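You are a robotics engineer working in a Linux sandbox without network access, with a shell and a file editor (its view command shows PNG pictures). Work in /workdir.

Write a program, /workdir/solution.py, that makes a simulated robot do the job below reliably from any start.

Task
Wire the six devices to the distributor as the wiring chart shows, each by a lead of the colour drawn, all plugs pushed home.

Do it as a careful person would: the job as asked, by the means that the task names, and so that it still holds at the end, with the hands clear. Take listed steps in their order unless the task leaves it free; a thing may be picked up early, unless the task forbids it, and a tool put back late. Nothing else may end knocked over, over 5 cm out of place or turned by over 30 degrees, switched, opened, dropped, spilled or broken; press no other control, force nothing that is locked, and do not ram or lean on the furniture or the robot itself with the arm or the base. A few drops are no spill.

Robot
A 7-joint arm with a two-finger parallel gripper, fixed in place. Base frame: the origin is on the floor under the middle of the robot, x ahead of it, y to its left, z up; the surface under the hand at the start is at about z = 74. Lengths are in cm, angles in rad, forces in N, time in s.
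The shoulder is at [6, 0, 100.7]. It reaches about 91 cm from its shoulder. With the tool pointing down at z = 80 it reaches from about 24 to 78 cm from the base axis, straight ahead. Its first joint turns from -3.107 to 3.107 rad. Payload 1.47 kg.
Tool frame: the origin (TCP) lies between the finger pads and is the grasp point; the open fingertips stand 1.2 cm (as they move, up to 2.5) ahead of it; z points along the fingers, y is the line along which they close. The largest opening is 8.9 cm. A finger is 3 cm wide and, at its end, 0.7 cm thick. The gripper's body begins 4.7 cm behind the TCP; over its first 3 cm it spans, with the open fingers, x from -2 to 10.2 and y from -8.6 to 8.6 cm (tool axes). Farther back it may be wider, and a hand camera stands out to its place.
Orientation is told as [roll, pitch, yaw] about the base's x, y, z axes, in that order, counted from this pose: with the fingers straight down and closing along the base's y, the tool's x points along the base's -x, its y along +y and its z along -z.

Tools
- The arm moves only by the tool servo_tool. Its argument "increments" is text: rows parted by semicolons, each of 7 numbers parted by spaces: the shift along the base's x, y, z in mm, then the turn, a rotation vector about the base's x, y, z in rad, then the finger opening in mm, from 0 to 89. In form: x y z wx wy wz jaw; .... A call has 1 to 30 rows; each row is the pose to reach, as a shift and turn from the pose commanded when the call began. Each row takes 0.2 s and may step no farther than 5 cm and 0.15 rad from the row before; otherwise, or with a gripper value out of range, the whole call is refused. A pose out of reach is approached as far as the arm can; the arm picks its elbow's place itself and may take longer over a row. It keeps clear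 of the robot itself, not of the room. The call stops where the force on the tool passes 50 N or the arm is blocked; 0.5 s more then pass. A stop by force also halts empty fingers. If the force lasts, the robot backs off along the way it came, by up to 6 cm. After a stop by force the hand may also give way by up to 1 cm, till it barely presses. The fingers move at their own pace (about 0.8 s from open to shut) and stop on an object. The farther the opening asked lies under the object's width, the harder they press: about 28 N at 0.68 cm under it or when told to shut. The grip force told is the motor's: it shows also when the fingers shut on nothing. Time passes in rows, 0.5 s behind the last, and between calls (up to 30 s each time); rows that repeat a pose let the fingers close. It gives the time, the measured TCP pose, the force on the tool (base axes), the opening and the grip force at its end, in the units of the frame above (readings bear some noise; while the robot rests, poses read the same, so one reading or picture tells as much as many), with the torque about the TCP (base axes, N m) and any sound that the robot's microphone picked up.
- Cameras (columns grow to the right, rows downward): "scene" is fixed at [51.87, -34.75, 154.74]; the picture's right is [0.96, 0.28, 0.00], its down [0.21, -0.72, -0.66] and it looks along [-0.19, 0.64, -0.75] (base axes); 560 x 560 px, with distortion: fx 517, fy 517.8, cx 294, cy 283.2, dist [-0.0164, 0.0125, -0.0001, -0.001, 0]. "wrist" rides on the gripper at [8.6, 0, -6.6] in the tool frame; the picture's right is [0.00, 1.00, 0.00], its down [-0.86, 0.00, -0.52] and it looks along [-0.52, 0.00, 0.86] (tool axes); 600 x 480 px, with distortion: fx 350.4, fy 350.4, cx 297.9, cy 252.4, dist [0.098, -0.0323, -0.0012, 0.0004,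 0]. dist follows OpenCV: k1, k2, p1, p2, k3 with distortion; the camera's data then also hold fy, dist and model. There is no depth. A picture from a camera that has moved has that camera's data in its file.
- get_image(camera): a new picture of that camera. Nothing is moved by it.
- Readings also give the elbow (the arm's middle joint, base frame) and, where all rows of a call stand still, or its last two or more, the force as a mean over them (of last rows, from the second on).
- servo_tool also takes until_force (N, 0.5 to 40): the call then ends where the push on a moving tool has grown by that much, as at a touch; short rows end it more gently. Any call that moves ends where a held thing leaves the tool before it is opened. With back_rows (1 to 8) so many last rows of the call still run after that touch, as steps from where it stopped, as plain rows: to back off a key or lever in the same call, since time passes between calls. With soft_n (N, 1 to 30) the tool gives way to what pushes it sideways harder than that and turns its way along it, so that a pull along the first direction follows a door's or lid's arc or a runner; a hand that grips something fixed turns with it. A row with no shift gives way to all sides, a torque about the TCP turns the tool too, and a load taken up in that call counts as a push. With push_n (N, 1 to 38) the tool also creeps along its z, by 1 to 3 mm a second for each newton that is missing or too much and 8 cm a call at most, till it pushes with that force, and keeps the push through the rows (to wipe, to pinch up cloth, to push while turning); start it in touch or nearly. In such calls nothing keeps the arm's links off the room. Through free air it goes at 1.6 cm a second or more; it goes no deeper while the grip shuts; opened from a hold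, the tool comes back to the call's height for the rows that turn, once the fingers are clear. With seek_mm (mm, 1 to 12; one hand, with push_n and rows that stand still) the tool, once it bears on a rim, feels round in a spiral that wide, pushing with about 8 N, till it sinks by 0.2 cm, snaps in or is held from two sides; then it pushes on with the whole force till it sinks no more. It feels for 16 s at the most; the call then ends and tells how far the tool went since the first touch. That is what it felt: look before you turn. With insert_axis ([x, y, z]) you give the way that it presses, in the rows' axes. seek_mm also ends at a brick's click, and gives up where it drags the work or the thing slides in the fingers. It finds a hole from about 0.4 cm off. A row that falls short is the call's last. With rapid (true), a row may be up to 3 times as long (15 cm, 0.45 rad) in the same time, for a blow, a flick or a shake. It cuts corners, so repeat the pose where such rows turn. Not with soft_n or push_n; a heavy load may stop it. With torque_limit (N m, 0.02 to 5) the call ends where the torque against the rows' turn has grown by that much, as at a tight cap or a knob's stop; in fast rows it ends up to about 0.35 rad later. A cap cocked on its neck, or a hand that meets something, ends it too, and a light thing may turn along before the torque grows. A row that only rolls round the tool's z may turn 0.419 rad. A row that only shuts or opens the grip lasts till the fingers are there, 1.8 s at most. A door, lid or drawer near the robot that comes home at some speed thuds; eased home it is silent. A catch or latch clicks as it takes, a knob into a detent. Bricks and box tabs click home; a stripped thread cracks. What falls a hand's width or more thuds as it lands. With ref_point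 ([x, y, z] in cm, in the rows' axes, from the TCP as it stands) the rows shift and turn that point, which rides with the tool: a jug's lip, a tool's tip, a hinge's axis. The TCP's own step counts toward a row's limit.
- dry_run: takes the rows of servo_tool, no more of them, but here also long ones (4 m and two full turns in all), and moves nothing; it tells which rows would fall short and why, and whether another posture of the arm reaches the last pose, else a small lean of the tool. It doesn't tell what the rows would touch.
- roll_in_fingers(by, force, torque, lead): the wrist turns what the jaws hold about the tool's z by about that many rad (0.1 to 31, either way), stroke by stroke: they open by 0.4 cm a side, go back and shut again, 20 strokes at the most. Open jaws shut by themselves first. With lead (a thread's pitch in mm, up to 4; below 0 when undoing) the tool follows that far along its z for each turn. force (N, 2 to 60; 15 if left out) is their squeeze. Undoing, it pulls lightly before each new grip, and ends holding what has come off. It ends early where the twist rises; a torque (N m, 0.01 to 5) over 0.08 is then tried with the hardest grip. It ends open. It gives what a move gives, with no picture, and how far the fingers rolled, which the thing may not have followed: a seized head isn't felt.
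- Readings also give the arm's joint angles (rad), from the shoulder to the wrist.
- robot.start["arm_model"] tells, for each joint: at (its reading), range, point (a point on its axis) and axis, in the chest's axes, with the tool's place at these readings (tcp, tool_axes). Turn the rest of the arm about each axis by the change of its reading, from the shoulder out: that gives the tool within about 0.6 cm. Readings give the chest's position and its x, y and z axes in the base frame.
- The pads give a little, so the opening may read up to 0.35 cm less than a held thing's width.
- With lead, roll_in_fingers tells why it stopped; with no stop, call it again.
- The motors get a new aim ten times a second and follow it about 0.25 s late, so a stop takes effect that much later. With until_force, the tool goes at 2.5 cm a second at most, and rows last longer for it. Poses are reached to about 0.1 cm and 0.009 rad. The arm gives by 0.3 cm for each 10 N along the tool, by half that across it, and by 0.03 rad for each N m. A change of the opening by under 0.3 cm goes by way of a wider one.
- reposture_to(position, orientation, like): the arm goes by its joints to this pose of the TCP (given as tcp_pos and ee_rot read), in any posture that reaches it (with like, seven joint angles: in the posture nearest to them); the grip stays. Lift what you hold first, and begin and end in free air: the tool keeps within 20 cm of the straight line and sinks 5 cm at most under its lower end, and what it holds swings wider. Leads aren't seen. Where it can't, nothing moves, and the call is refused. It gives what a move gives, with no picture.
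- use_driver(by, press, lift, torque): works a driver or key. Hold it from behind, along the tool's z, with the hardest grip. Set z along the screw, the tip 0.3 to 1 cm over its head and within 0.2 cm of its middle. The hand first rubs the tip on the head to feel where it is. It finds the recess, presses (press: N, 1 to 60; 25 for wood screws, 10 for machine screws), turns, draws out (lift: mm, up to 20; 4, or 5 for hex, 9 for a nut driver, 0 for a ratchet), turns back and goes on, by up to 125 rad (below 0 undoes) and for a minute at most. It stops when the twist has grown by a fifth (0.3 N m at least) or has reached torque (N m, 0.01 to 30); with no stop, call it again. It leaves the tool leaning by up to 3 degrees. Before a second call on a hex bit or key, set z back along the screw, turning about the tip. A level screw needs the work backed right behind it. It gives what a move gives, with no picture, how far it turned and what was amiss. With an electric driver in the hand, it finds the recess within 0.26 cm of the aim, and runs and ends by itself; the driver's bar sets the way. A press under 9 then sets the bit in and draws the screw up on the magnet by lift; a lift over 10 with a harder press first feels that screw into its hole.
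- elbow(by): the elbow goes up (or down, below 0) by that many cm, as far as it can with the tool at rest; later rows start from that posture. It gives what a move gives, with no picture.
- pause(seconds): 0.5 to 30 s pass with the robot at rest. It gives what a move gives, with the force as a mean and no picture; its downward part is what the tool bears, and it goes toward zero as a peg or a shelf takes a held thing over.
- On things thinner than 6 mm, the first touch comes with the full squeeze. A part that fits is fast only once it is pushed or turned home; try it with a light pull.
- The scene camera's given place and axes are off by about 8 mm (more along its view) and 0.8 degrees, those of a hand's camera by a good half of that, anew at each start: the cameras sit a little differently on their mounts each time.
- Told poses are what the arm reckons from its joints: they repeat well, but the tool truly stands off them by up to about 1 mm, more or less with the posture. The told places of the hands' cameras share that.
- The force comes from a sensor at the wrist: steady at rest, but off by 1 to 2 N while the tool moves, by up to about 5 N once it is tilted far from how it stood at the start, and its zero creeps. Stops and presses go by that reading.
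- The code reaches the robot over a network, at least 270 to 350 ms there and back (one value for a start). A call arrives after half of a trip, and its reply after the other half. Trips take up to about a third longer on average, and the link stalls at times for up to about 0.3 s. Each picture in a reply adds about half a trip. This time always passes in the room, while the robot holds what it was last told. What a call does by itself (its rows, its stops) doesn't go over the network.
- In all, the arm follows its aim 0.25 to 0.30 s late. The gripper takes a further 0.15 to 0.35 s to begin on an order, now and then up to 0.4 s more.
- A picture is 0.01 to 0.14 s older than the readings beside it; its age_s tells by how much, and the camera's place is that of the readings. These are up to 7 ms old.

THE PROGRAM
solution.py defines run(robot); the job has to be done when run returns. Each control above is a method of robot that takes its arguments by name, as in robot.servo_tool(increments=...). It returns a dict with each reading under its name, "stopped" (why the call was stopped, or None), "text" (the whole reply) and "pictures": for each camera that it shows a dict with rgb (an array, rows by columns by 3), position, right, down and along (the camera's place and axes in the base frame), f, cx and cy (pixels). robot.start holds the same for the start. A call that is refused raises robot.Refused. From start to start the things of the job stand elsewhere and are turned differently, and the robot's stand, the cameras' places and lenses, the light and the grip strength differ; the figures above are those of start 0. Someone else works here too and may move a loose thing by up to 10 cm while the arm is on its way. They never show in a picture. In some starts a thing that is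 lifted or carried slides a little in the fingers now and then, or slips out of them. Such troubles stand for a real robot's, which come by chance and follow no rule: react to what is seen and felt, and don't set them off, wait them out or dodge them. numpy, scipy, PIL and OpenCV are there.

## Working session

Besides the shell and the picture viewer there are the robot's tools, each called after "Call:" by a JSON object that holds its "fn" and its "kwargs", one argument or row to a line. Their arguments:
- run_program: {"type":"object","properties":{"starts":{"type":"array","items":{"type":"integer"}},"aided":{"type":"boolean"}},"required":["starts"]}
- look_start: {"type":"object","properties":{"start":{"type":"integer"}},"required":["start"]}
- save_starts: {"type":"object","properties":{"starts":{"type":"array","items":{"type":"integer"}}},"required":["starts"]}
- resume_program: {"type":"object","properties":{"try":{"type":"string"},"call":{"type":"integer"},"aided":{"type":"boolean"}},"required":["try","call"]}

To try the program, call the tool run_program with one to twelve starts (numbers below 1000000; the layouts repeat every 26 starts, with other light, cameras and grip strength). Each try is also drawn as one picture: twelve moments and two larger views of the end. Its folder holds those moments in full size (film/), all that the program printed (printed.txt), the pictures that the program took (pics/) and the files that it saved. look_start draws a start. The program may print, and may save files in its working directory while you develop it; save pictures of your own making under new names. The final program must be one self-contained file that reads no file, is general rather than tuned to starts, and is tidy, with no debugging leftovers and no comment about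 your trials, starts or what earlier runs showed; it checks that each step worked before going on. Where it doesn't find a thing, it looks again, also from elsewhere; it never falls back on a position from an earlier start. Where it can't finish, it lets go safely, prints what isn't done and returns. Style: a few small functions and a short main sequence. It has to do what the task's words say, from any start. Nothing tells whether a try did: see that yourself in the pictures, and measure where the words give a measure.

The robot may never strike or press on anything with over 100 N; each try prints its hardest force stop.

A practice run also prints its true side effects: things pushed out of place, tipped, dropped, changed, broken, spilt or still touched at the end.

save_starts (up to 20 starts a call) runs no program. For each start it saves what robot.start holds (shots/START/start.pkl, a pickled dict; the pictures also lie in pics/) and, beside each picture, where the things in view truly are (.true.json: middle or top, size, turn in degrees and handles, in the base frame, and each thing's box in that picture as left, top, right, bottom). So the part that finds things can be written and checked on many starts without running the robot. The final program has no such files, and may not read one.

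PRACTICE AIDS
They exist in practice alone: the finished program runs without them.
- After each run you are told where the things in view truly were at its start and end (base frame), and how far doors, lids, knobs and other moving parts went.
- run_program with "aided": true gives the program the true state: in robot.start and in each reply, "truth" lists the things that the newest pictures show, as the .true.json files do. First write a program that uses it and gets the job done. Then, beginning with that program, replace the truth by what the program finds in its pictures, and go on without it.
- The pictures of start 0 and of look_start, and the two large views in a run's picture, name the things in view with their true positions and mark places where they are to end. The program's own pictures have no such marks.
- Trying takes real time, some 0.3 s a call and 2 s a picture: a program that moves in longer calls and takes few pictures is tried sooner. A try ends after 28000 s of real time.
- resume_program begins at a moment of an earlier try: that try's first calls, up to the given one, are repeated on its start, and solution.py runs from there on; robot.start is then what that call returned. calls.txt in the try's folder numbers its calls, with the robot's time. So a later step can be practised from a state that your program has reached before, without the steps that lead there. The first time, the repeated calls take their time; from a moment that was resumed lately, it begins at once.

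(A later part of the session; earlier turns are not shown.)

Call:
{"fn": "run_program", "kwargs": {
  "starts": [21,31,27,28,38,48,30,35],
  "aided": true
}}

```text
start 21: the program ran to its end; ended at 1804 s after 848 calls; force stops 0; side effects: none; picture: runs/011_start21/film.png
truly, at the start (base frame, cm): yellow lead middle [35.6, 18.8, 74.4]; yellow plug middle [45.0, 28.4, 74.7], turned -58.0 degrees; yellow plug middle [47.6, 21.4, 74.8], turned -55.0 degrees; green lead middle [36.3, 46.1, 74.3]; green plug middle [49.2, 46.7, 74.7], turned -105.0 degrees; green plug middle [47.2, 39.3, 74.7], turned -105.0 degrees; black lead middle [34.7, -21.9, 74.5]; black plug middle [43.5, -12.5, 74.7], turned -56.0 degrees; black plug middle [47.2, -18.9, 74.7], turned -61.0 degrees; yellow lead middle [36.7, -30.3, 74.4]; yellow plug middle [48.9, -26.7, 74.7], turned -90.0 degrees; yellow plug middle [49.1, -34.3, 74.7], turned -90.0 degrees; black lead middle [36.1, 15.4, 74.5]; black plug middle [50.1, 15.5, 74.7], turned -99.0 degrees; black plug middle [45.7, 8.5, 74.7], turned -104.0 degrees; green lead middle [39.5, 1.8, 74.3]
truly, at the end (base frame, cm): yellow lead middle [46.6, 24.1, 76.6]; yellow plug middle [56.4, 38.0, 79.0], turned -90.0 degrees; yellow plug middle [56.4, 10.6, 79.0], turned -90.0 degrees; green lead middle [46.9, 16.4, 77.3]; green plug middle [56.4, 31.0, 79.0], turned -90.0 degrees; green plug middle [56.4, 1.8, 79.0], turned -90.0 degrees; black lead middle [44.8, -14.7, 76.6]; black plug middle [56.4, -7.0, 79.0], turned -90.0 degrees; black plug middle [56.4, -23.0, 79.0], turned -90.0 degrees; yellow lead middle [37.4, -11.5, 74.4]; yellow plug middle [35.6, -22.8, 74.8], turned 177.0 degrees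; yellow plug middle [37.9, -23.6, 74.8], turned -169.0 degrees; black lead middle [44.5, 19.9, 76.5]; green lead middle [46.3, -16.3, 77.4]; green plug middle [56.4, -2.6, 79.1], turned -90.0 degrees; green plug middle [56.4, -30.0, 79.0], turned -91.0 degrees
Not done: too many tries
{'MOVE': 14, 'TOW': 12, 'MISSED': 8, 'SEEK': 1} {'snap': 10, 'thud': 1} t 1803 1594

start 31: the program ran to its end; ended at 1251 s after 610 calls; force stops 0; side effects: none; picture: runs/011_start31/film.png
truly, at the start (base frame, cm): yellow lead middle [27.6, 34.4, 74.4]; yellow plug middle [29.4, 47.2, 74.7], turned -21.0 degrees; yellow plug middle [36.1, 44.0, 74.7], turned -26.0 degrees; green lead middle [12.0, 38.3, 74.3]; green plug middle [14.1, 51.1, 74.7], turned -26.0 degrees; green plug middle [20.9, 47.7, 74.7], turned -26.0 degrees; black lead middle [39.6, 10.1, 74.3]; black plug middle [46.4, 21.1, 74.7], turned -49.0 degrees; black plug middle [51.4, 15.4, 74.7], turned -49.0 degrees; yellow lead middle [58.9, -4.5, 74.3]; yellow plug middle [66.1, 6.2, 74.7], turned -51.0 degrees; yellow plug middle [70.9, 0.3, 74.7], turned -51.0 degrees; black lead middle [27.5, 24.9, 74.5]; black plug middle [36.3, 34.4, 74.8], turned -63.0 degrees; black plug middle [40.1, 27.7, 74.8], turned -57.0 degrees; green lead middle [38.6, 23.8, 74.3]
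truly, at the end (base frame, cm): yellow lead middle [29.8, 42.8, 77.0]; yellow plug middle [27.2, 59.7, 78.9], turned -44.0 degrees; yellow plug middle [46.6, 40.3, 79.0], turned -45.0 degrees; green lead middle [35.6, 37.6, 77.4]; green plug middle [32.1, 54.7, 78.9], turned -45.0 degrees; green plug middle [52.8, 34.1, 79.0], turned -45.0 degrees; black lead middle [56.5, 14.0, 76.5]; black plug middle [59.0, 27.9, 79.0], turned -45.0 degrees; black plug middle [70.3, 16.6, 79.0], turned -45.0 degrees; yellow lead middle [49.7, 21.6, 77.2]; yellow plug middle [49.7, 37.2, 79.0], turned -45.0 degrees; yellow plug middle [65.4, 21.5, 79.0], turned -45.0 degrees; black lead middle [31.4, 38.4, 76.4]; black plug middle [37.0, 49.7, 78.8], turned -45.0 degrees; black plug middle [43.4, 43.4, 79.0], turned -45.0 degrees; green lead middle [58.4, 14.1, 77.2]
{'MOVE': 12, 'TOW': 4} {'snap': 12} t 1250 1174

start 27: the program ran to its end; ended at 1553 s after 750 calls; force stops 0; side effects: none; picture: runs/011_start27/film.png
truly, at the start (base frame, cm): yellow lead middle [23.3, 45.4, 74.3]; yellow plug middle [30.2, 55.6, 74.7], turned -56.0 degrees; yellow plug middle [35.8, 50.3, 74.7], turned -52.0 degrees; green lead middle [11.1, 40.3, 74.3]; green plug middle [11.4, 53.2, 74.7], turned -19.0 degrees; green plug middle [18.4, 51.0, 74.8], turned -18.0 degrees; black lead middle [38.4, 15.9, 74.3]; black plug middle [46.6, 25.9, 74.7], turned -56.0 degrees; black plug middle [50.8, 19.6, 74.7], turned -56.0 degrees; yellow lead middle [55.7, 11.1, 74.3]; yellow plug middle [60.6, 23.1, 74.7], turned -39.0 degrees; yellow plug middle [66.5, 18.3, 74.7], turned -39.0 degrees; black lead middle [36.8, 33.3, 75.0]; black plug middle [41.4, 45.1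, 74.7], turned -38.0 degrees; black plug middle [47.4, 40.3, 74.7], turned -38.0 degrees; green lead middle [28.9, 28.6, 74.3]
truly, at the end (base frame, cm): yellow lead middle [29.9, 50.1, 76.5]; yellow plug middle [27.2, 66.8, 79.0], turned -45.0 degrees; yellow plug middle [46.5, 47.4, 78.9], turned -45.0 degrees; green lead middle [35.6, 44.7, 77.7]; green plug middle [32.1, 61.8, 79.0], turned -45.0 degrees; green plug middle [52.8, 41.2, 79.0], turned -45.0 degrees; black lead middle [56.5, 21.0, 76.5]; black plug middle [59.0, 35.0, 79.0], turned -45.0 degrees; black plug middle [70.3, 23.7, 79.0], turned -45.0 degrees; yellow lead middle [49.6, 28.7, 77.0]; yellow plug middle [49.7, 44.3, 79.0], turned -45.0 degrees; yellow plug middle [65.4, 28.6, 79.0], turned -45.0 degrees; black lead middle [31.9, 45.4, 76.8]; black plug middle [37.1, 56.9, 79.0], turned -45.0 degrees; black plug middle [43.4, 50.5, 79.0], turned -45.0 degrees; green lead middle [58.4, 21.3, 77.2]
{'TOW': 8, 'MOVE': 13, 'SEEK': 1, 'MISSED': 1} {'snap': 12} t 1552 1394

start 28: the program ran to its end; ended at 1213 s after 599 calls; force stops 0; side effects: none; picture: runs/011_start28/film.png
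truly, at the start (base frame, cm): yellow lead middle [23.2, 41.3, 74.4]; yellow plug middle [30.4, 51.4, 74.7], turned -51.0 degrees; yellow plug middle [34.3, 47.7, 74.7], turned -47.0 degrees; green lead middle [18.1, 43.3, 74.7]; green plug middle [17.5, 56.8, 74.7], turned -10.0 degrees; green plug middle [23.6, 53.9, 74.8], turned -5.0 degrees; black lead middle [43.1, 17.4, 74.5]; black plug middle [55.0, 23.1, 74.7], turned -78.0 degrees; black plug middle [55.6, 15.4, 74.7], turned -83.0 degrees; yellow lead middle [66.4, -0.6, 74.3]; yellow plug middle [70.5, 11.6, 74.7], turned -35.0 degrees; yellow plug middle [76.7, 7.2, 74.7], turned -35.0 degrees; black lead middle [25.0, 37.4, 74.4]; black plug middle [31.2, 48.3, 74.7], turned -50.0 degrees; black plug middle [37.1, 43.2, 74.7], turned -50.0 degrees; green lead middle [40.8, 21.9, 74.3]
truly, at the end (base frame, cm): yellow lead middle [26.4, 46.2, 77.1]; yellow plug middle [23.7, 63.2, 79.0], turned -44.0 degrees; yellow plug middle [43.0, 43.9, 78.9], turned -46.0 degrees; green lead middle [32.0, 42.5, 78.0]; green plug middle [28.6, 58.3, 79.1], turned 132.0 degrees; green plug middle [49.2, 37.7, 79.0], turned -46.0 degrees; black lead middle [52.9, 17.6, 76.4]; black plug middle [55.5, 31.4, 78.9], turned -45.0 degrees; black plug middle [66.8, 20.1, 79.0], turned -45.0 degrees; yellow lead middle [46.3, 25.1, 76.5]; yellow plug middle [46.1, 40.7, 78.9], turned -45.0 degrees; yellow plug middle [61.8, 25.1, 79.0], turned -45.0 degrees; black lead middle [30.2, 41.7, 76.6]; black plug middle [33.6, 53.3, 79.0], turned -43.0 degrees; black plug middle [39.9, 47.0, 79.0], turned -45.0 degrees; green lead middle [54.9, 17.8, 77.1]
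{'MOVE': 12, 'TOW': 3, 'SEEK': 2} {'snap': 12} t 1212 1050

start 38: the program ran to its end; ended at 1618 s after 802 calls; force stops 0; side effects: none; picture: runs/011_start38/film.png
truly, at the start (base frame, cm): yellow lead middle [25.9, 23.9, 74.2]; yellow plug middle [29.3, 36.3, 74.7], turned -32.0 degrees; yellow plug middle [35.6, 32.3, 74.7], turned -32.0 degrees; green lead middle [17.0, 45.3, 74.3]; green plug middle [27.5, 52.7, 74.7], turned -72.0 degrees; green plug middle [29.9, 45.5, 74.7], turned -72.0 degrees; black lead middle [44.5, 8.2, 74.3]; black plug middle [46.4, 21.1, 74.8], turned -24.0 degrees; black plug middle [53.1, 17.7, 74.7], turned -26.0 degrees; yellow lead middle [63.6, 8.5, 74.3]; yellow plug middle [74.3, 15.7, 74.7], turned -73.0 degrees; yellow plug middle [76.5, 8.5, 74.7], turned -73.0 degrees; black lead middle [45.8, 23.6, 74.4]; black plug middle [49.4, 35.1, 74.7], turned -40.0 degrees; black plug middle [57.0, 31.8, 74.7], turned -38.0 degrees; green lead middle [45.7, 20.7, 74.3]
truly, at the end (base frame, cm): yellow lead middle [33.5, 46.5, 76.6]; yellow plug middle [30.7, 63.2, 79.0], turned -45.0 degrees; yellow plug middle [50.1, 43.9, 79.0], turned -45.0 degrees; green lead middle [39.2, 41.0, 77.6]; green plug middle [35.7, 58.3, 79.0], turned -45.0 degrees; green plug middle [56.3, 37.7, 79.0], turned -45.0 degrees; black lead middle [59.7, 17.8, 76.4]; black plug middle [62.5, 31.4, 79.0], turned -45.0 degrees; black plug middle [73.8, 20.1, 78.9], turned -46.0 degrees; yellow lead middle [56.5, 23.7, 77.7]; yellow plug middle [53.2, 40.7, 78.9], turned -43.0 degrees; yellow plug middle [68.9, 25.1, 79.0], turned -45.0 degrees; black lead middle [35.6, 41.4, 76.6]; black plug middle [40.6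, 53.3, 79.0], turned -45.0 degrees; black plug middle [47.0, 47.0, 79.0], turned -45.0 degrees; green lead middle [62.5, 18.9, 77.5]
{'TOW': 9, 'MOVE': 14, 'MISSED': 2} {'snap': 12, 'thud': 1} t 1617 1525

start 48: the program ran to its end; ended at 1605 s after 741 calls; force stops 0; side effects: none; picture: runs/011_start48/film.png
truly, at the start (base frame, cm): yellow lead middle [29.5, 8.9, 74.3]; yellow plug middle [40.3, 16.0, 74.7], turned -74.0 degrees; yellow plug middle [42.4, 8.7, 74.7], turned -74.0 degrees; green lead middle [39.9, 21.8, 74.3]; green plug middle [50.2, 29.5, 74.7], turned -71.0 degrees; green plug middle [52.8, 22.3, 74.7], turned -71.0 degrees; black lead middle [34.4, -23.2, 74.3]; black plug middle [47.2, -22.3, 74.7], turned -102.0 degrees; black plug middle [45.6, -29.6, 74.7], turned -108.0 degrees; yellow lead middle [39.9, -33.7, 74.3]; yellow plug middle [52.8, -35.3, 74.7], turned -115.0 degrees; yellow plug middle [49.5, -42.2, 74.7], turned -115.0 degrees; black lead middle [38.1, 8.0, 74.9]; black plug middle [50.2, 5.4, 74.7], turned -115.0 degrees; black plug middle [47.0, -1.5, 74.7], turned -115.0 degrees; green lead middle [34.8, -3.6, 74.3]
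truly, at the end (base frame, cm): yellow lead middle [46.3, 14.3, 77.5]; yellow plug middle [56.4, 28.0, 79.0], turned -90.0 degrees; yellow plug middle [56.4, 0.6, 79.0], turned -90.0 degrees; green lead middle [47.1, 6.5, 76.5]; green plug middle [56.4, 21.0, 79.0], turned -90.0 degrees; green plug middle [56.4, -8.2, 78.9], turned -91.0 degrees; black lead middle [44.8, -25.1, 76.4]; black plug middle [56.5, -17.0, 79.0], turned -90.0 degrees; black plug middle [56.5, -33.0, 79.0], turned -90.0 degrees; yellow lead middle [45.4, -14.8, 76.9]; yellow plug middle [56.4, -3.8, 79.0], turned -90.0 degrees; yellow plug middle [56.5, -26.0, 79.0], turned -90.0 degrees; black lead middle [44.7, 10.4, 76.8]; black plug middle [56.4, 14.0, 79.0], turned -90.0 degrees; black plug middle [56.4, 5.0, 79.0], turned -90.0 degrees; green lead middle [46.4, -26.2, 77.2]
{'TOW': 9, 'MOVE': 12, 'SEEK': 1, 'MISSED': 3} {'snap': 12} t 1604 1552

start 30: the program ran to its end; ended at 1535 s after 740 calls; force stops 0; side effects: none; picture: runs/011_start30/film.png
truly, at the start (base frame, cm): yellow lead middle [16.1, 36.7, 74.4]; yellow plug middle [22.6, 48.1, 74.7], turned -43.0 degrees; yellow plug middle [27.5, 42.3, 74.7], turned -48.0 degrees; green lead middle [15.0, 38.2, 74.3]; green plug middle [19.4, 49.8, 74.7], turned -45.0 degrees; green plug middle [26.0, 45.8, 74.7], turned -37.0 degrees; black lead middle [36.9, 9.3, 74.4]; black plug middle [39.8, 21.9, 74.7], turned -29.0 degrees; black plug middle [46.2, 18.2, 74.8], turned -33.0 degrees; yellow lead middle [54.6, -6.4, 74.3]; yellow plug middle [56.2, 6.4, 74.7], turned -25.0 degrees; yellow plug middle [63.1, 3.2, 74.7], turned -24.0 degrees; black lead middle [25.8, 32.6, 74.3]; black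 plug middle [35.6, 41.1, 74.7], turned -67.0 degrees; black plug middle [38.6, 34.1, 74.7], turned -66.0 degrees; green lead middle [44.8, 17.4, 74.3]
truly, at the end (base frame, cm): yellow lead middle [26.4, 46.5, 76.7]; yellow plug middle [23.7, 63.2, 79.0], turned -45.0 degrees; yellow plug middle [43.0, 43.8, 79.1], turned -46.0 degrees; green lead middle [32.2, 41.4, 76.8]; green plug middle [28.6, 58.3, 78.9], turned -46.0 degrees; green plug middle [49.2, 37.7, 79.0], turned -45.0 degrees; black lead middle [52.8, 17.6, 76.5]; black plug middle [55.5, 31.4, 79.0], turned -45.0 degrees; black plug middle [66.8, 20.1, 79.0], turned -45.0 degrees; yellow lead middle [46.2, 25.2, 76.8]; yellow plug middle [46.1, 40.8, 79.0], turned -45.0 degrees; yellow plug middle [61.8, 25.1, 79.0], turned -45.0 degrees; black lead middle [28.0, 41.9, 76.7]; black plug middle [33.5, 53.4, 79.0], turned -45.0 degrees; black plug middle [39.9, 47.0, 79.0], turned -45.0 degrees; green lead middle [55.0, 17.9, 76.6]
{'TOW': 9, 'MOVE': 12} {'snap': 12} t 1534 1627

start 35: the program ran to its end; ended at 1729 s after 842 calls; force stops 0; side effects: none; picture: runs/011_start35/film.png
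truly, at the start (base frame, cm): yellow lead middle [22.5, 34.9, 74.3]; yellow plug middle [32.9, 42.6, 74.7], turned -71.0 degrees; yellow plug middle [35.4, 35.4, 74.7], turned -71.0 degrees; green lead middle [9.3, 40.8, 74.3]; green plug middle [18.8, 49.5, 74.7], turned -65.0 degrees; green plug middle [22.0, 42.7, 74.7], turned -65.0 degrees; black lead middle [47.5, 2.6, 74.3]; black plug middle [55.9, 12.4, 74.7], turned -58.0 degrees; black plug middle [59.9, 5.9, 74.7], turned -58.0 degrees; yellow lead middle [60.5, 0.8, 74.3]; yellow plug middle [71.0, 8.9, 74.7], turned -74.0 degrees; yellow plug middle [73.1, 1.6, 74.7], turned -74.0 degrees; black lead middle [44.9, 17.8, 74.3]; black plug middle [50.8, 28.8, 74.7], turned -49.0 degrees; black plug middle [56.7, 23.9, 74.7], turned -46.0 degrees; green lead middle [35.9, 17.4, 74.5]
truly, at the end (base frame, cm): yellow lead middle [33.5, 39.5, 76.6]; yellow plug middle [30.7, 56.2, 79.0], turned -45.0 degrees; yellow plug middle [50.1, 36.8, 79.0], turned -45.0 degrees; green lead middle [39.1, 34.0, 77.6]; green plug middle [35.7, 51.2, 79.0], turned -45.0 degrees; green plug middle [56.3, 30.6, 79.0], turned -45.0 degrees; black lead middle [60.0, 10.5, 76.6]; black plug middle [62.5, 24.4, 79.0], turned -45.0 degrees; black plug middle [73.9, 13.0, 79.0], turned -45.0 degrees; yellow lead middle [53.6, 17.8, 76.8]; yellow plug middle [53.2, 33.7, 79.0], turned -45.0 degrees; yellow plug middle [68.9, 18.0, 79.0], turned -45.0 degrees; black lead middle [35.8, 34.1, 76.5]; black plug middle [40.6, 46.3, 78.9], turned -45.0 degrees; black plug middle [47.0, 39.9, 79.0], turned -45.0 degrees; green lead middle [62.1, 11.2, 78.6]
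{'TOW': 13, 'MOVE': 12, 'SEEK': 2, 'MISSED': 4} {'snap': 12} t 1728 1528
```

```bash
cd /workdir; for d in runs/011*; do echo == $d; grep -B3 -E "MISSED|SEEK" $d/log.txt | grep -v -E "^--|survey" | cut -c1-125; done | head -120
```

```text
== runs/011_start21
 215 HEARD thud
 215 STOPPED stopped in row 5: the held thing left the tool; the commanded pose is now the measured one
 215    over gap 0.00 f[ 0.3 -0.3 -0.1]
 215    MISSED the plug was lost on the way
 259 TOW black [-17.01  20.6    0.67] at [-29.3   35.39   1.51] by [-2.9   0.78  0.  ] cost 2.6 tilt 0.05
 263    down [-0.03 -0.08 -0.11] f[ 0.4 -0.3  0.2]
 264    shut gap 0.00 [-0.02 -0.08 -0.1 ] f[ 0.3 -0.5  0. ]
 264    MISSED the fingers did not get a clean hold
 500    over gap 1.49 f[-0.1 -0.3  0.5]
 502    held shift 0.10 fit 0.14 0.14
 505    push [-0.42  0.01 -0.3 ] f[-0.7 -0.2  0.5] free[ 0.1 -0.2 -0.3] []
 506    SEEK [-0.28 -0.04 -0.03] f[-5.2  4.  -5.3] [] None
 509    relaxed [-0.32  0.03 -0.09] f[-0.8  2.5 -5.6] []
 512    over gap 1.49 f[ 0.4  0.  -0.4]
 514    MISSED the plug did not go in
 531 plan green [-13.69 -10.17   0.79] h0.76 r-0.05 -> 7 diff 0.1 blockers []
 537    close [-0.03 -0.04  0.83] 0.00 -0.05 fit 0.68>0.74 tilt 0.05 0.0
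 541    down [ 0.45 -0.32  0.44] f[-0.1  0.1 -0.2]
 541    MISSED something lies in the fingers' way
 557 plan green [-13.61 -10.28   0.73] h0.74 r-0.05 -> 7 diff 0.1 blockers []
 557 TOW green [-13.61 -10.28   0.73] at [-22.01 -21.4    1.46] by [2.12 2.12 0.  ] cost 2.1 tilt 0.05
 561    down [ 0.47 -0.4   0.45] f[-0.1 -0.1 -0.2]
 561    MISSED something lies in the fingers' way
 577 plan green [-13.66 -10.22   0.68] h0.73 r-0.03 -> 7 diff 0.1 blockers []
 583    close [-0.01 -0.01  0.79] 0.00 -0.02 fit 0.68>0.73 tilt 0.05 0.0
 588    down [ 0.4  -0.32  0.9 ] f[-0.1  0.1  0.1]
 588    MISSED something lies in the fingers' way
 795 plan yellow [-23.12 -32.44   0.74] h-1.29 r0.00 -> 5 diff 2.3 blockers []
 795 TOW yellow [-23.12 -32.44   0.74] at [-21.94 -13.35   0.23] by [-0.78 -2.9   0.  ] cost 3.3 tilt 0.05
 800    down [0.08 0.05 0.85] f[-0.4 -0.4  0.8]
 800    MISSED something lies in the fingers' way
 842 plan yellow [-22.38 -26.86   0.81] h-1.62 r-0.01 -> 5 diff 2.2 blockers []
 842 TOW yellow [-22.38 -26.86   0.81] at [-17.1   -8.78   0.23] by [-1.5  2.6  0. ] cost 2.2 tilt 0.05
 847    down [0.   0.   0.76] f[0.2 0.3 0.7]
 847    MISSED something lies in the fingers' way
== runs/011_start27
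 618    over gap 1.47 f[ 0.14  0.   -0.4 ]
 620    held shift 0.30 fit 0.18 0.17
 623    push [-0.39  0.02 -0.16] f[-0.    0.28 -1.2 ] free[-0.5   0.35  0.2 ] []
 624    SEEK [-0.32 -0.13 -0.04] f[-7.99  1.62  1.5 ] [] None
 627    relaxed [-0.32 -0.01 -0.08] f[-0.36  2.9  -1.8 ] []
 630    over gap 1.47 f[ 0.42  0.57 -0.1 ]
 632    MISSED the plug did not go in
== runs/011_start28
 419    over gap 1.53 f[0.92 0.63 0.4 ]
 421    held shift 0.05 fit 0.20 0.20
 424    push [-0.24  0.03 -0.46] f[-16.97   0.03   1.3 ] free[ 0.43  0.99 -0.2 ] []
 428    SEEK [ 0.14 -0.04 -0.24] f[-0.85  0.57 -0.3 ] ['snap'] stopped in row 5: it sank and bears again, or is h
 458    over gap 1.48 f[ 1.2   0.63 -0.2 ]
 460    held shift 0.05 fit 0.16 0.16
 463    push [-0.17 -0.01 -0.43] f[-15.91  -0.18   0.7 ] free[0.43 0.85 0.1 ] []
 467    SEEK [ 0.26 -0.04 -0.08] f[ 0.07  1.34 -0.9 ] ['snap'] stopped in row 5: it sank and bears again, or is h
== runs/011_start30
== runs/011_start31
== runs/011_start35
 413    over gap 1.48 f[ 0.64  0.35 -0.2 ]
 415    held shift 0.10 fit 0.16 0.16
 418    push [-0.97 -0.11 -0.07] f[-0.99  1.56  1.4 ] free[ 0.5   0.35 -0.2 ] []
 419    SEEK [0.13 0.   0.09] f[-0.85  0.85 -0.1 ] ['snap'] stopped in row 5: it sank and bears again, or is h
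 462 TOW green [-14.05   7.1    0.8 ] at [-24.91  13.62   1.77] by [-4.83 -1.29  0.  ] cost 1.6 tilt 0.05
 466    down [0.02 0.06 0.02] f[0.35 0.64 0.3 ]
 467    shut gap 0.00 [0.02 0.06 0.03] f[0.35 0.64 0.1 ]
 467    MISSED the fingers did not get a clean hold
 625 TOW green [-17.06  12.12   0.79] at [-28.1  16.1   2.8] by [-3.54 -3.54  0.  ] cost 1.4 tilt 0.05
 629    down [ 0.05 -0.   -0.01] f[0.21 1.34 0.8 ]
 630    shut gap 0.00 [ 0.01 -0.   -0.04] f[0.   1.27 0.9 ]
 630    MISSED the fingers did not get a clean hold
 672 TOW green [-20.19  12.31   0.75] at [-30.3   13.84   2.64] by [-2.5  -4.33  0.  ] cost 1.3 tilt 0.05
 676    down [ 0.03  0.08 -0.05] f[0.21 1.34 0.5 ]
 677    shut gap 0.00 [ 0.03  0.08 -0.05] f[0.   1.27 0.4 ]
 677    MISSED the fingers did not get a clean hold
 720 TOW green [-22.96  13.74   0.75] at [-37.72   9.35   1.86] by [-0. -5.  0.] cost 2.2 tilt 0.05
 724    down [-0.02 -0.01 -0.02] f[-0.07  1.2   0.1 ]
 725    shut gap 0.00 [-0.02 -0.01 -0.01] f[-0.07  1.2   0.2 ]
 725    MISSED the fingers did not get a clean hold
 782    over gap 1.48 f[-0.21  1.2  -0.1 ]
 784    held shift 0.25 fit 0.15 0.15
 787    push [-1.03 -0.2  -0.16] f[-1.06  1.91  0.1 ] free[ 0.14  1.27 -0.4 ] []
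 788    SEEK [ 0.2  -0.09  0.3 ] f[-2.4   2.97  0.2 ] ['snap'] stopped in row 5: it sank and bears again, or is h
== runs/011_start38
 179 plan yellow [-18.82  18.43   0.58] h1.11 r-0.03 -> 0 diff 0.9 blockers []
 185    close [0.   0.   0.74] -0.01 -0.01 fit 0.63>0.77 tilt 0.05 0.0
 190    down [0.05 0.03 1.03] f[-0.35 -0.07  1.  ]
 190    MISSED something lies in the fingers' way
 304    down [-0.17 -0.    0.01] f[-0.57 -0.42 -0.2 ]
 305    shut gap 1.47 [-0.17 -0.    0.02] f[-0.78 -0.35 -0.4 ]
 308    over gap 1.47 f[-0.64 -0.35 -0.5 ]
 308    MISSED the plug was lost on the way
== runs/011_start48
 434    over gap 1.48 f[-0.7 -0.2 -0.7]
 436    held shift 0.15 fit 0.17 0.17
 439    push [-0.2   0.02 -0.39] f[-18.    -0.88   1.  ] free[-0.6 -0.3 -0.3] []
 443    SEEK [ 0.15 -0.02 -0.1 ] f[-3.7  0.8 -0.2] ['snap'] stopped in row 5: it sank and bears again, or is h
 462 TOW yellow [-16.89  15.18   0.75] at [-25.03  17.41   1.07] by [-6.06 -3.5   0.  ] cost 1.2 tilt 0.05
 466    down [ 0.01 -0.02  0.01] f[-0.5  0.2  0.3]
 467    shut gap 0.00 [ 0.02 -0.02  0.03] f[-0.8 -0.2  0.3]
 467    MISSED the fingers did not get a clean hold
 582 TOW yellow [-20.68 -22.66   0.79] at [-22.23 -13.64   0.97] by [-2.12  2.12  0.  ] cost 0.6 tilt 0.05
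 586    down [ 0.01 -0.01 -0.05] f[0.  0.  0.1]
 587    shut gap 0.20 [ 0.01 -0.01 -0.04] f[-0.5  0.2  0.3]
 587    MISSED the fingers did not get a clean hold
 605 TOW yellow [-20.68 -22.62   0.78] at [-22.02 -14.3    0.97] by [-2.12  2.12  0.  ] cost 0.6 tilt 0.05
 609    down [ 0.06 -0.03  0.02] f[-0.4  0.6  0.4]
 610    shut gap 0.16 [ 0.03 -0.   -0.01] f[-0.3  0.4  0.2]
 610    MISSED the fingers did not get a clean hold
```

```bash
cd /workdir && ls && ls runs | tail -20 && wc -l src/*.py dev/*.py && cat src/a_core.py
```

```text
dev
pics
runs
shots
solution.py
src
start0
tmp
006_start38
007_start31
007_start35
007_start41
007_start48
007_start50
007_start51
008_start21
008_start31
009_start31
010_start21
010_start31
011_start21
011_start27
011_start28
011_start30
011_start31
011_start35
011_start38
011_start48
  320 src/a_core.py
  224 src/b_see.py
  110 src/c_leads.py
  166 src/d_hand.py
  195 src/e_main.py
   28 dev/base.py
   39 dev/coarse.py
   32 dev/collect.py
   37 dev/data.py
   18 dev/geo1.py
   50 dev/geo2.py
   43 dev/log.py
   10 dev/mont.py
   15 dev/viz.py
 1287 total
"""Wire six devices to the distributor as the wiring chart shows.

Lengths are in cm. Work is done in the bench frame: its origin is on the bench under the middle
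of the distributor's face, x points into the sockets, y to the left along the rail, z up.
"""
from collections import Counter
from dataclasses import dataclass, replace
from itertools import combinations, permutations, product

import cv2
import numpy as np
from scipy.optimize import least_squares, linear_sum_assignment, minimize
from scipy.spatial.transform import Rotation

X, Y, Z = np.eye(3)
COLOURS = ("yellow", "green", "black")

# The rail, from left to right: three devices, the distributor's six ports, three devices.
SOCKETS = np.array([[0, y, 5.0] for y in (34, 27, 20, 11, 6.6, 2.2, -2.2, -6.6, -11, -20, -27, -34)])
DEVICES, PORTS = [0, 1, 2, 9, 10, 11], [3, 4, 5, 6, 7, 8]
RING_RADII = (0.5, 0.72, 1.0)
RAIL_TOP = 9.0
BENCH_Z = 74.0

# The chart, from the middle of its foot: device tiles above, port numbers below, bent lines between.
CHART_LEAN, TILE_UP, BENDS_UP = 0.524, 22.9, (17.5, 9.4)
TILES_LEFT, NUMBERS_LEFT = np.arange(2.5, -3, -1) * 6.86, np.arange(2.5, -3, -1) * 5.04

# A plug is a black nose, a knurled ring, a coloured body and a black sleeve on its cable.
PLUG_HALF, PLUG_RADIUS, NOSE = 2.75, 0.75, 1.1
CABLE_LENGTH, CABLE_RADIUS = 40.0, 0.23
CABLE_STEP = CABLE_LENGTH / 56

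# The hand, in the tool frame.
CAMERA_AT = np.array([8.65, 0, -6.7])
FINGER_END, FINGER_HALF = 2.5, 1.5
WIDE, SHUT, FINGER_PLAY = 8.9, 0.0, 0.8
HAND = np.array([*product(np.arange(-2, 11.5, 0.5), (-5, 5), [-4.7]), *product((-2, 2), (-8.6, 8.6), [-4.7]),
                 *product((-1.5, 1.5), (-2, 2), (-2, 0, 2.5))])
HAND_LENGTH, WRIST_OFFSET, ARM_SPAN = 24.7, 7.6, (15.0, 63.0)
TRAVEL_Z, CARRY_Z, TOW_LIFT, STAND_OFF = 12.0, 8.5, 2.2, 2.4


class Failed(Exception):
    """The job cannot be finished."""


class Missed(Exception):
    """A step did not work and may be tried again."""


def unit(v):
    return v / np.linalg.norm(v, axis=-1, keepdims=True)


def wrap(angle):
    return (angle + np.pi) % (2 * np.pi) - np.pi


def turned(heading, rise=0.0, roll=0.0):
    """Axes whose x points along the heading and rises, rolled about the level heading."""
    return Rotation.from_euler("ZXY", [heading, roll, -rise]).as_matrix()


def tool_axes(angles):
    """The tool's axes for (heading, tilt, lean): fingers down, camera towards the heading."""
    return turned(*angles) @ np.diag([1.0, -1.0, -1.0])


def grid(origin, rows, row_axis, columns, column_axis):
    return origin + rows[:, None, None] * row_axis + columns[None, :, None] * column_axis


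# ---------------------------------------------------------------- camera and arm

class View:
    """A picture, placed in a frame (x, y, z, yaw) and corrected for the camera's mount."""

    def __init__(self, picture, frame, mount=np.zeros(6)):
        self.picture = picture
        self.rgb = picture["rgb"]
        told = np.stack([picture["right"], picture["down"], picture["along"]], axis=1)
        to_frame = turned(frame[3]).T
        self.position = to_frame @ (picture["position"] + told @ mount[:3] - frame[:3])
        self.axes = to_frame @ told @ Rotation.from_rotvec(mount[3:]).as_matrix()
        self.masks = None

    def project(self, points):
        lens = self.picture
        local = (points - self.position) @ self.axes
        x, y = np.moveaxis(local[..., :2] / np.maximum(local[..., 2:], 0.1), -1, 0)
        k1, k2, p1, p2, k3 = lens.get("dist", np.zeros(5))
        r2 = np.minimum(x * x + y * y, 1.5)
        gain = 1 + r2 * (k1 + r2 * (k2 + r2 * k3))
        u = x * gain + 2 * p1 * x * y + p2 * (r2 + 2 * x * x)
        v = y * gain + 2 * p2 * x * y + p1 * (r2 + 2 * y * y)
        return np.stack([lens["cx"] + lens["f"] * u, lens["cy"] + lens.get("fy", lens["f"]) * v], -1)

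    def shows(self, points, margin=10):
        pixel = self.project(points)
        return ((pixel > margin) & (pixel < np.array(self.rgb.shape[1::-1]) - margin)).all(-1)

    def sample(self, image, points):
        """The values of an image of this view at a two-dimensional array of points."""
        return cv2.remap(image, self.project(points).astype(np.float32), None, cv2.INTER_LINEAR)


class Arm:
    """The robot, driven and read in the bench frame."""

    def __init__(self, robot):
        self.robot = robot
        self.reading = robot.start
        self.frame = np.array([0, 0, BENCH_Z, 0])
        self.mount = np.zeros(6)
        self.jaw = WIDE
        self.sounds = ""
        self.aim = self.measured()
        self.base_shoulder = np.add(self.reading["chest position"], self.reading["arm_model"]["point"][1])
        x, y, _ = self.aim[0] - self.base_shoulder
        unwound = np.arctan2(y, x) - self.reading["joint angles"][6]
        heading = np.arctan2(self.aim[1][1, 0], self.aim[1][0, 0])
        self.base_angles = np.array([unwound + wrap(heading - unwound), 0, 0])

    def measured(self):
        turn = Rotation.from_euler("xyz", self.reading["ee_rot"]).as_matrix()
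        return np.array(self.reading["tcp_pos"], float), turn @ np.diag([-1.0, 1.0, -1.0])

    def to_bench(self, point):
        return (point - self.frame[:3]) @ turned(self.frame[3])

    @property
    def position(self):
        return self.to_bench(self.measured()[0])

    @property
    def axes(self):
        return turned(self.frame[3]).T @ self.measured()[1]

    @property
    def angles(self):
        return self.base_angles - X * self.frame[3]

    @property
    def shoulder(self):
        return self.to_bench(self.base_shoulder)

    @property
    def force(self):
        return np.array(self.reading["contact_force"]) @ turned(self.frame[3])

    @property
    def gap(self):
        return self.reading["finger_gap"]

    def note(self, reading, aim):
        """Take in a reply; tell whether the call ran to its end."""
        self.reading = reading
        self.sounds += " " + str(reading.get("heard", ""))
        arrived = not reading["stopped"] and np.linalg.norm(self.measured()[0] - aim[0]) < 1.0
        self.aim = aim if arrived else self.measured()
        return arrived

    def servo(self, poses, **options):
        rows = [[*(10 * (position - self.aim[0])),
                 *Rotation.from_matrix(axes @ self.aim[1].T).as_rotvec(), 10 * self.jaw]
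                for position, axes in poses]
        text = "; ".join(" ".join(f"{value:.4f}" for value in row) for row in rows)
        return self.note(self.robot.servo_tool(increments=text, **options), poses[-1])

    def move(self, position, angles=None, step=4.0, **options):
        """Go straight to a pose, by `step` a row; tell whether the tool got there."""
        start, first = self.aim[0], self.base_angles
        shift = self.frame[:3] + turned(self.frame[3]) @ position - start
        turn = np.zeros(3) if angles is None else angles - self.angles
        count = int(max(np.linalg.norm(shift) / step, np.abs(turn).sum() / 0.13)) + 1
        parts = np.arange(1, count + 1) / count
        for chunk in np.array_split(parts, (count + 21) // 22):
            if not self.servo([(start + t * shift, tool_axes(first + t * turn)) for t in chunk], **options):
                heading, lean, dip = Rotation.from_matrix(self.aim[1] * [1, -1, -1]).as_euler("ZXY")
                near = first[0] + chunk.mean() * turn[0]
                self.base_angles = np.array([near + wrap(heading - near), -dip, lean])
                return False
        self.base_angles = first + turn
        return True

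    def shift(self, by, **options):
        return self.move(self.to_bench(self.aim[0]) + by, **options)

    def grip(self, opening):
        self.jaw = opening
        self.servo([self.aim] * 2)

    def unwind(self):
        """Go back to the plain elbow-up posture if the arm has drifted from it."""
        joints = self.reading["joint angles"]
        if abs(joints[2]) < 0.6 and abs(joints[4]) < 1.0 and joints[5] > 0:
            return
        x, y, _ = self.aim[0] - self.base_shoulder
        bearing = float(np.arctan2(y, x))
        like = [bearing, 0, 0, 2, 0, 1, float(wrap(bearing - self.base_angles[0]))]
        try:
            self.note(self.robot.reposture_to(position=self.reading["tcp_pos"], like=like,
                                              orientation=self.reading["ee_rot"]), self.measured())
        except self.robot.Refused:
            self.note(self.robot.elbow(by=30), self.aim)

    def picture(self):
        """A picture from the hand, once it has come to rest."""
        self.servo([self.aim])
        return View(self.robot.get_image(camera="wrist")["pictures"]["wrist"], self.frame, self.mount)

    def look_from(self, eye, angles):
        self.move(eye - tool_axes(angles) @ CAMERA_AT, angles)
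        return self.picture()


# ---------------------------------------------------------------- the rail

def vivid_masks(rgb):
    """Masks of what is red, orange, yellow, blue and dark."""
    hue, saturation, value = cv2.split(cv2.cvtColor(cv2.GaussianBlur(rgb, (0, 0), 1), cv2.COLOR_RGB2HSV))
    hue = (hue + 20.0) % 180 - 20
    level = np.percentile(value, 70)
    vivid = (saturation > 120) & (value > 0.4 * level)
    masks = [vivid & (hue > low) & (hue <= high) for low, high in ((-10, 5), (5, 17), (17, 35), (98, 118))]
    return np.dstack(masks + [(value < 0.5 * level) & (saturation < 110)])


def spot_rail(view):
    """The bench frame to a few cm, from the scene camera: a dark box between coloured ones."""
    masks = cv2.GaussianBlur(vivid_masks(view.rgb).astype(np.float32), (0, 0), 1.5)
    colours, dark = masks[..., :4].copy(), masks[..., 4].copy()
    places = grid(BENCH_Z * Z, np.arange(-90.0, 90), X, np.arange(-90.0, 90), Y)
    places = places[(view.sample(dark, places + 5 * Z) > 0.3) & (np.hypot(*places.T[:2]).T < 90)]
    corners = np.array([[0.3, 1.5, 1], [0.3, -1.5, 1], [3.8, 1.5, RAIL_TOP], [3.8, -1.5, RAIL_TOP]])
    model = (SOCKETS[:, None] * Y + corners).reshape(-1, 3)
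    best, frame = 2.5, None
    for yaw in np.arange(-np.pi, np.pi, 0.02):
        facing = places[places @ turned(yaw)[:, 0] > 35]
        if len(facing):
            points = facing[:, None] + model @ turned(yaw).T
            devices = view.sample(colours, points).reshape(-1, 12, 4, 4).mean(2)[:, DEVICES]
            box = view.sample(dark, points).reshape(-1, 12, 4)[:, PORTS]
            score = devices.max(1).sum(1) + 2 * box.mean((1, 2))
            if score.max() > best:
                best, frame = score.max(), np.append(facing[score.argmax()], yaw)
    return frame


def find_ring(view, near):
    """The pixel at the middle of the socket's ring near a point of the rail's face, or None."""
    step, span, half = 0.05, 56, 24
    ticks = np.arange(-span, span + 1) * step
    patch = view.sample(view.rgb, grid(near, ticks, Z, ticks, Y)).astype(np.float32)
    patch = cv2.GaussianBlur(patch, (0, 0), 1)
    edges = ((cv2.Sobel(patch, -1, 1, 0) + 1j * cv2.Sobel(patch, -1, 0, 1)) ** 2).sum(2)
    edges /= np.sqrt(np.abs(edges)) + 1e-6
    offset = (ticks[None] + 1j * ticks[:, None])[span - half:span + half + 1, span - half:span + half + 1]
    rings = sum(np.exp(-0.5 * ((np.abs(offset) - radius) / 0.06) ** 2) for radius in RING_RADII)
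    pair = [np.dstack([z.real, z.imag]).astype(np.float32)
            for z in (edges, rings * np.exp(2j * np.angle(offset)))]
    score = cv2.resize(cv2.matchTemplate(*pair, cv2.TM_CCORR_NORMED), None, fx=5, fy=5,
                       interpolation=cv2.INTER_CUBIC)
    _, best, _, peak = cv2.minMaxLoc(score)
    y, z = ((np.array(peak) - 2) / 5 + half - span) * step
    return view.project(near + y * Y + z * Z) if best > 0.5 else None


def sight_sockets(view, shift=np.zeros(3)):
    """(picture, socket, pixel) for each socket found in a view."""
    found = [(view.picture, index, find_ring(view, place))
             for index, place in enumerate(SOCKETS + shift) if view.shows(place, 15)]
    return [sighting for sighting in found if sighting[2] is not None]


def fit_frame(arm, sightings, felt=None):
    """Fit the bench frame and the hand camera's mount to sockets; give the typical miss in pixels."""
    def misses(values):
        views = {id(picture): picture for picture, _, _ in sightings}
        views = {key: View(picture, values[:4], values[4:]) for key, picture in views.items()}
        pixels = [views[id(picture)].project(SOCKETS[index]) - pixel for picture, index, pixel in sightings]
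        height = values[2:3] - BENCH_Z if felt is None else 100 * (values[2:3] - felt)
        return np.concatenate(pixels + [values[4:7], 60 * values[7:], height])

    fit = least_squares(misses, np.append(arm.frame, arm.mount), loss="soft_l1", x_scale="jac")
    arm.frame, arm.mount = fit.x[:4], fit.x[4:]
    return np.median(np.abs(fit.fun))


def locate_rail(arm):
    """Find the sockets, and the camera's true mount, by looking at them from all round."""
    for attempt in range(4):
        frame = spot_rail(View(arm.robot.get_image(camera="scene")["pictures"]["scene"], np.zeros(4)))
        if frame is None:
            arm.move(arm.shoulder + turned(0.4 * (-1) ** attempt) @ unit(arm.position - arm.shoulder) * 32
                     + 15 * Z)
            continue
        arm.frame, arm.mount = frame, np.zeros(6)
        side = np.sign(arm.angles[0])
        view = arm.look_from([-20, 3 * attempt * (-1) ** attempt, 32 + attempt], [2.3 * side, 0, 0])
        sightings = max((sight_sockets(view, np.array([x, y, 0]))
                         for x, y in product((0, -1.5, 1.5, -3, 3, -5, 5), (0, -2, 2, -4, 4, -6, 6))), key=len)
        if len(sightings) < 5:
            continue
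        fit_frame(arm, sightings)
        for eye, angles in (([-11, -4 * side, 24], [1.4 * side, 0.3, 0]),
                            ([-11, 26 * side, 27], [0, 0.5, 0]),
                            ([-11, 0, 30], [0, 0.45, 0]),
                            ([-16, 0, 26], [-2.3 * side, 0, 0]),
                            ([-11, 4 * side, 24], [-1.4 * side, 0.3, 0]),
                            ([-11, -26 * side, 27], [0, 0.5, 0])):
            arm.unwind()
            sightings += sight_sockets(arm.look_from(eye, angles))
            miss = fit_frame(arm, sightings)
        if miss < 1.0 and len({index for _, index, _ in sightings}) >= 11:
            return sightings
    raise Failed("the rail with its sockets was not found")
```

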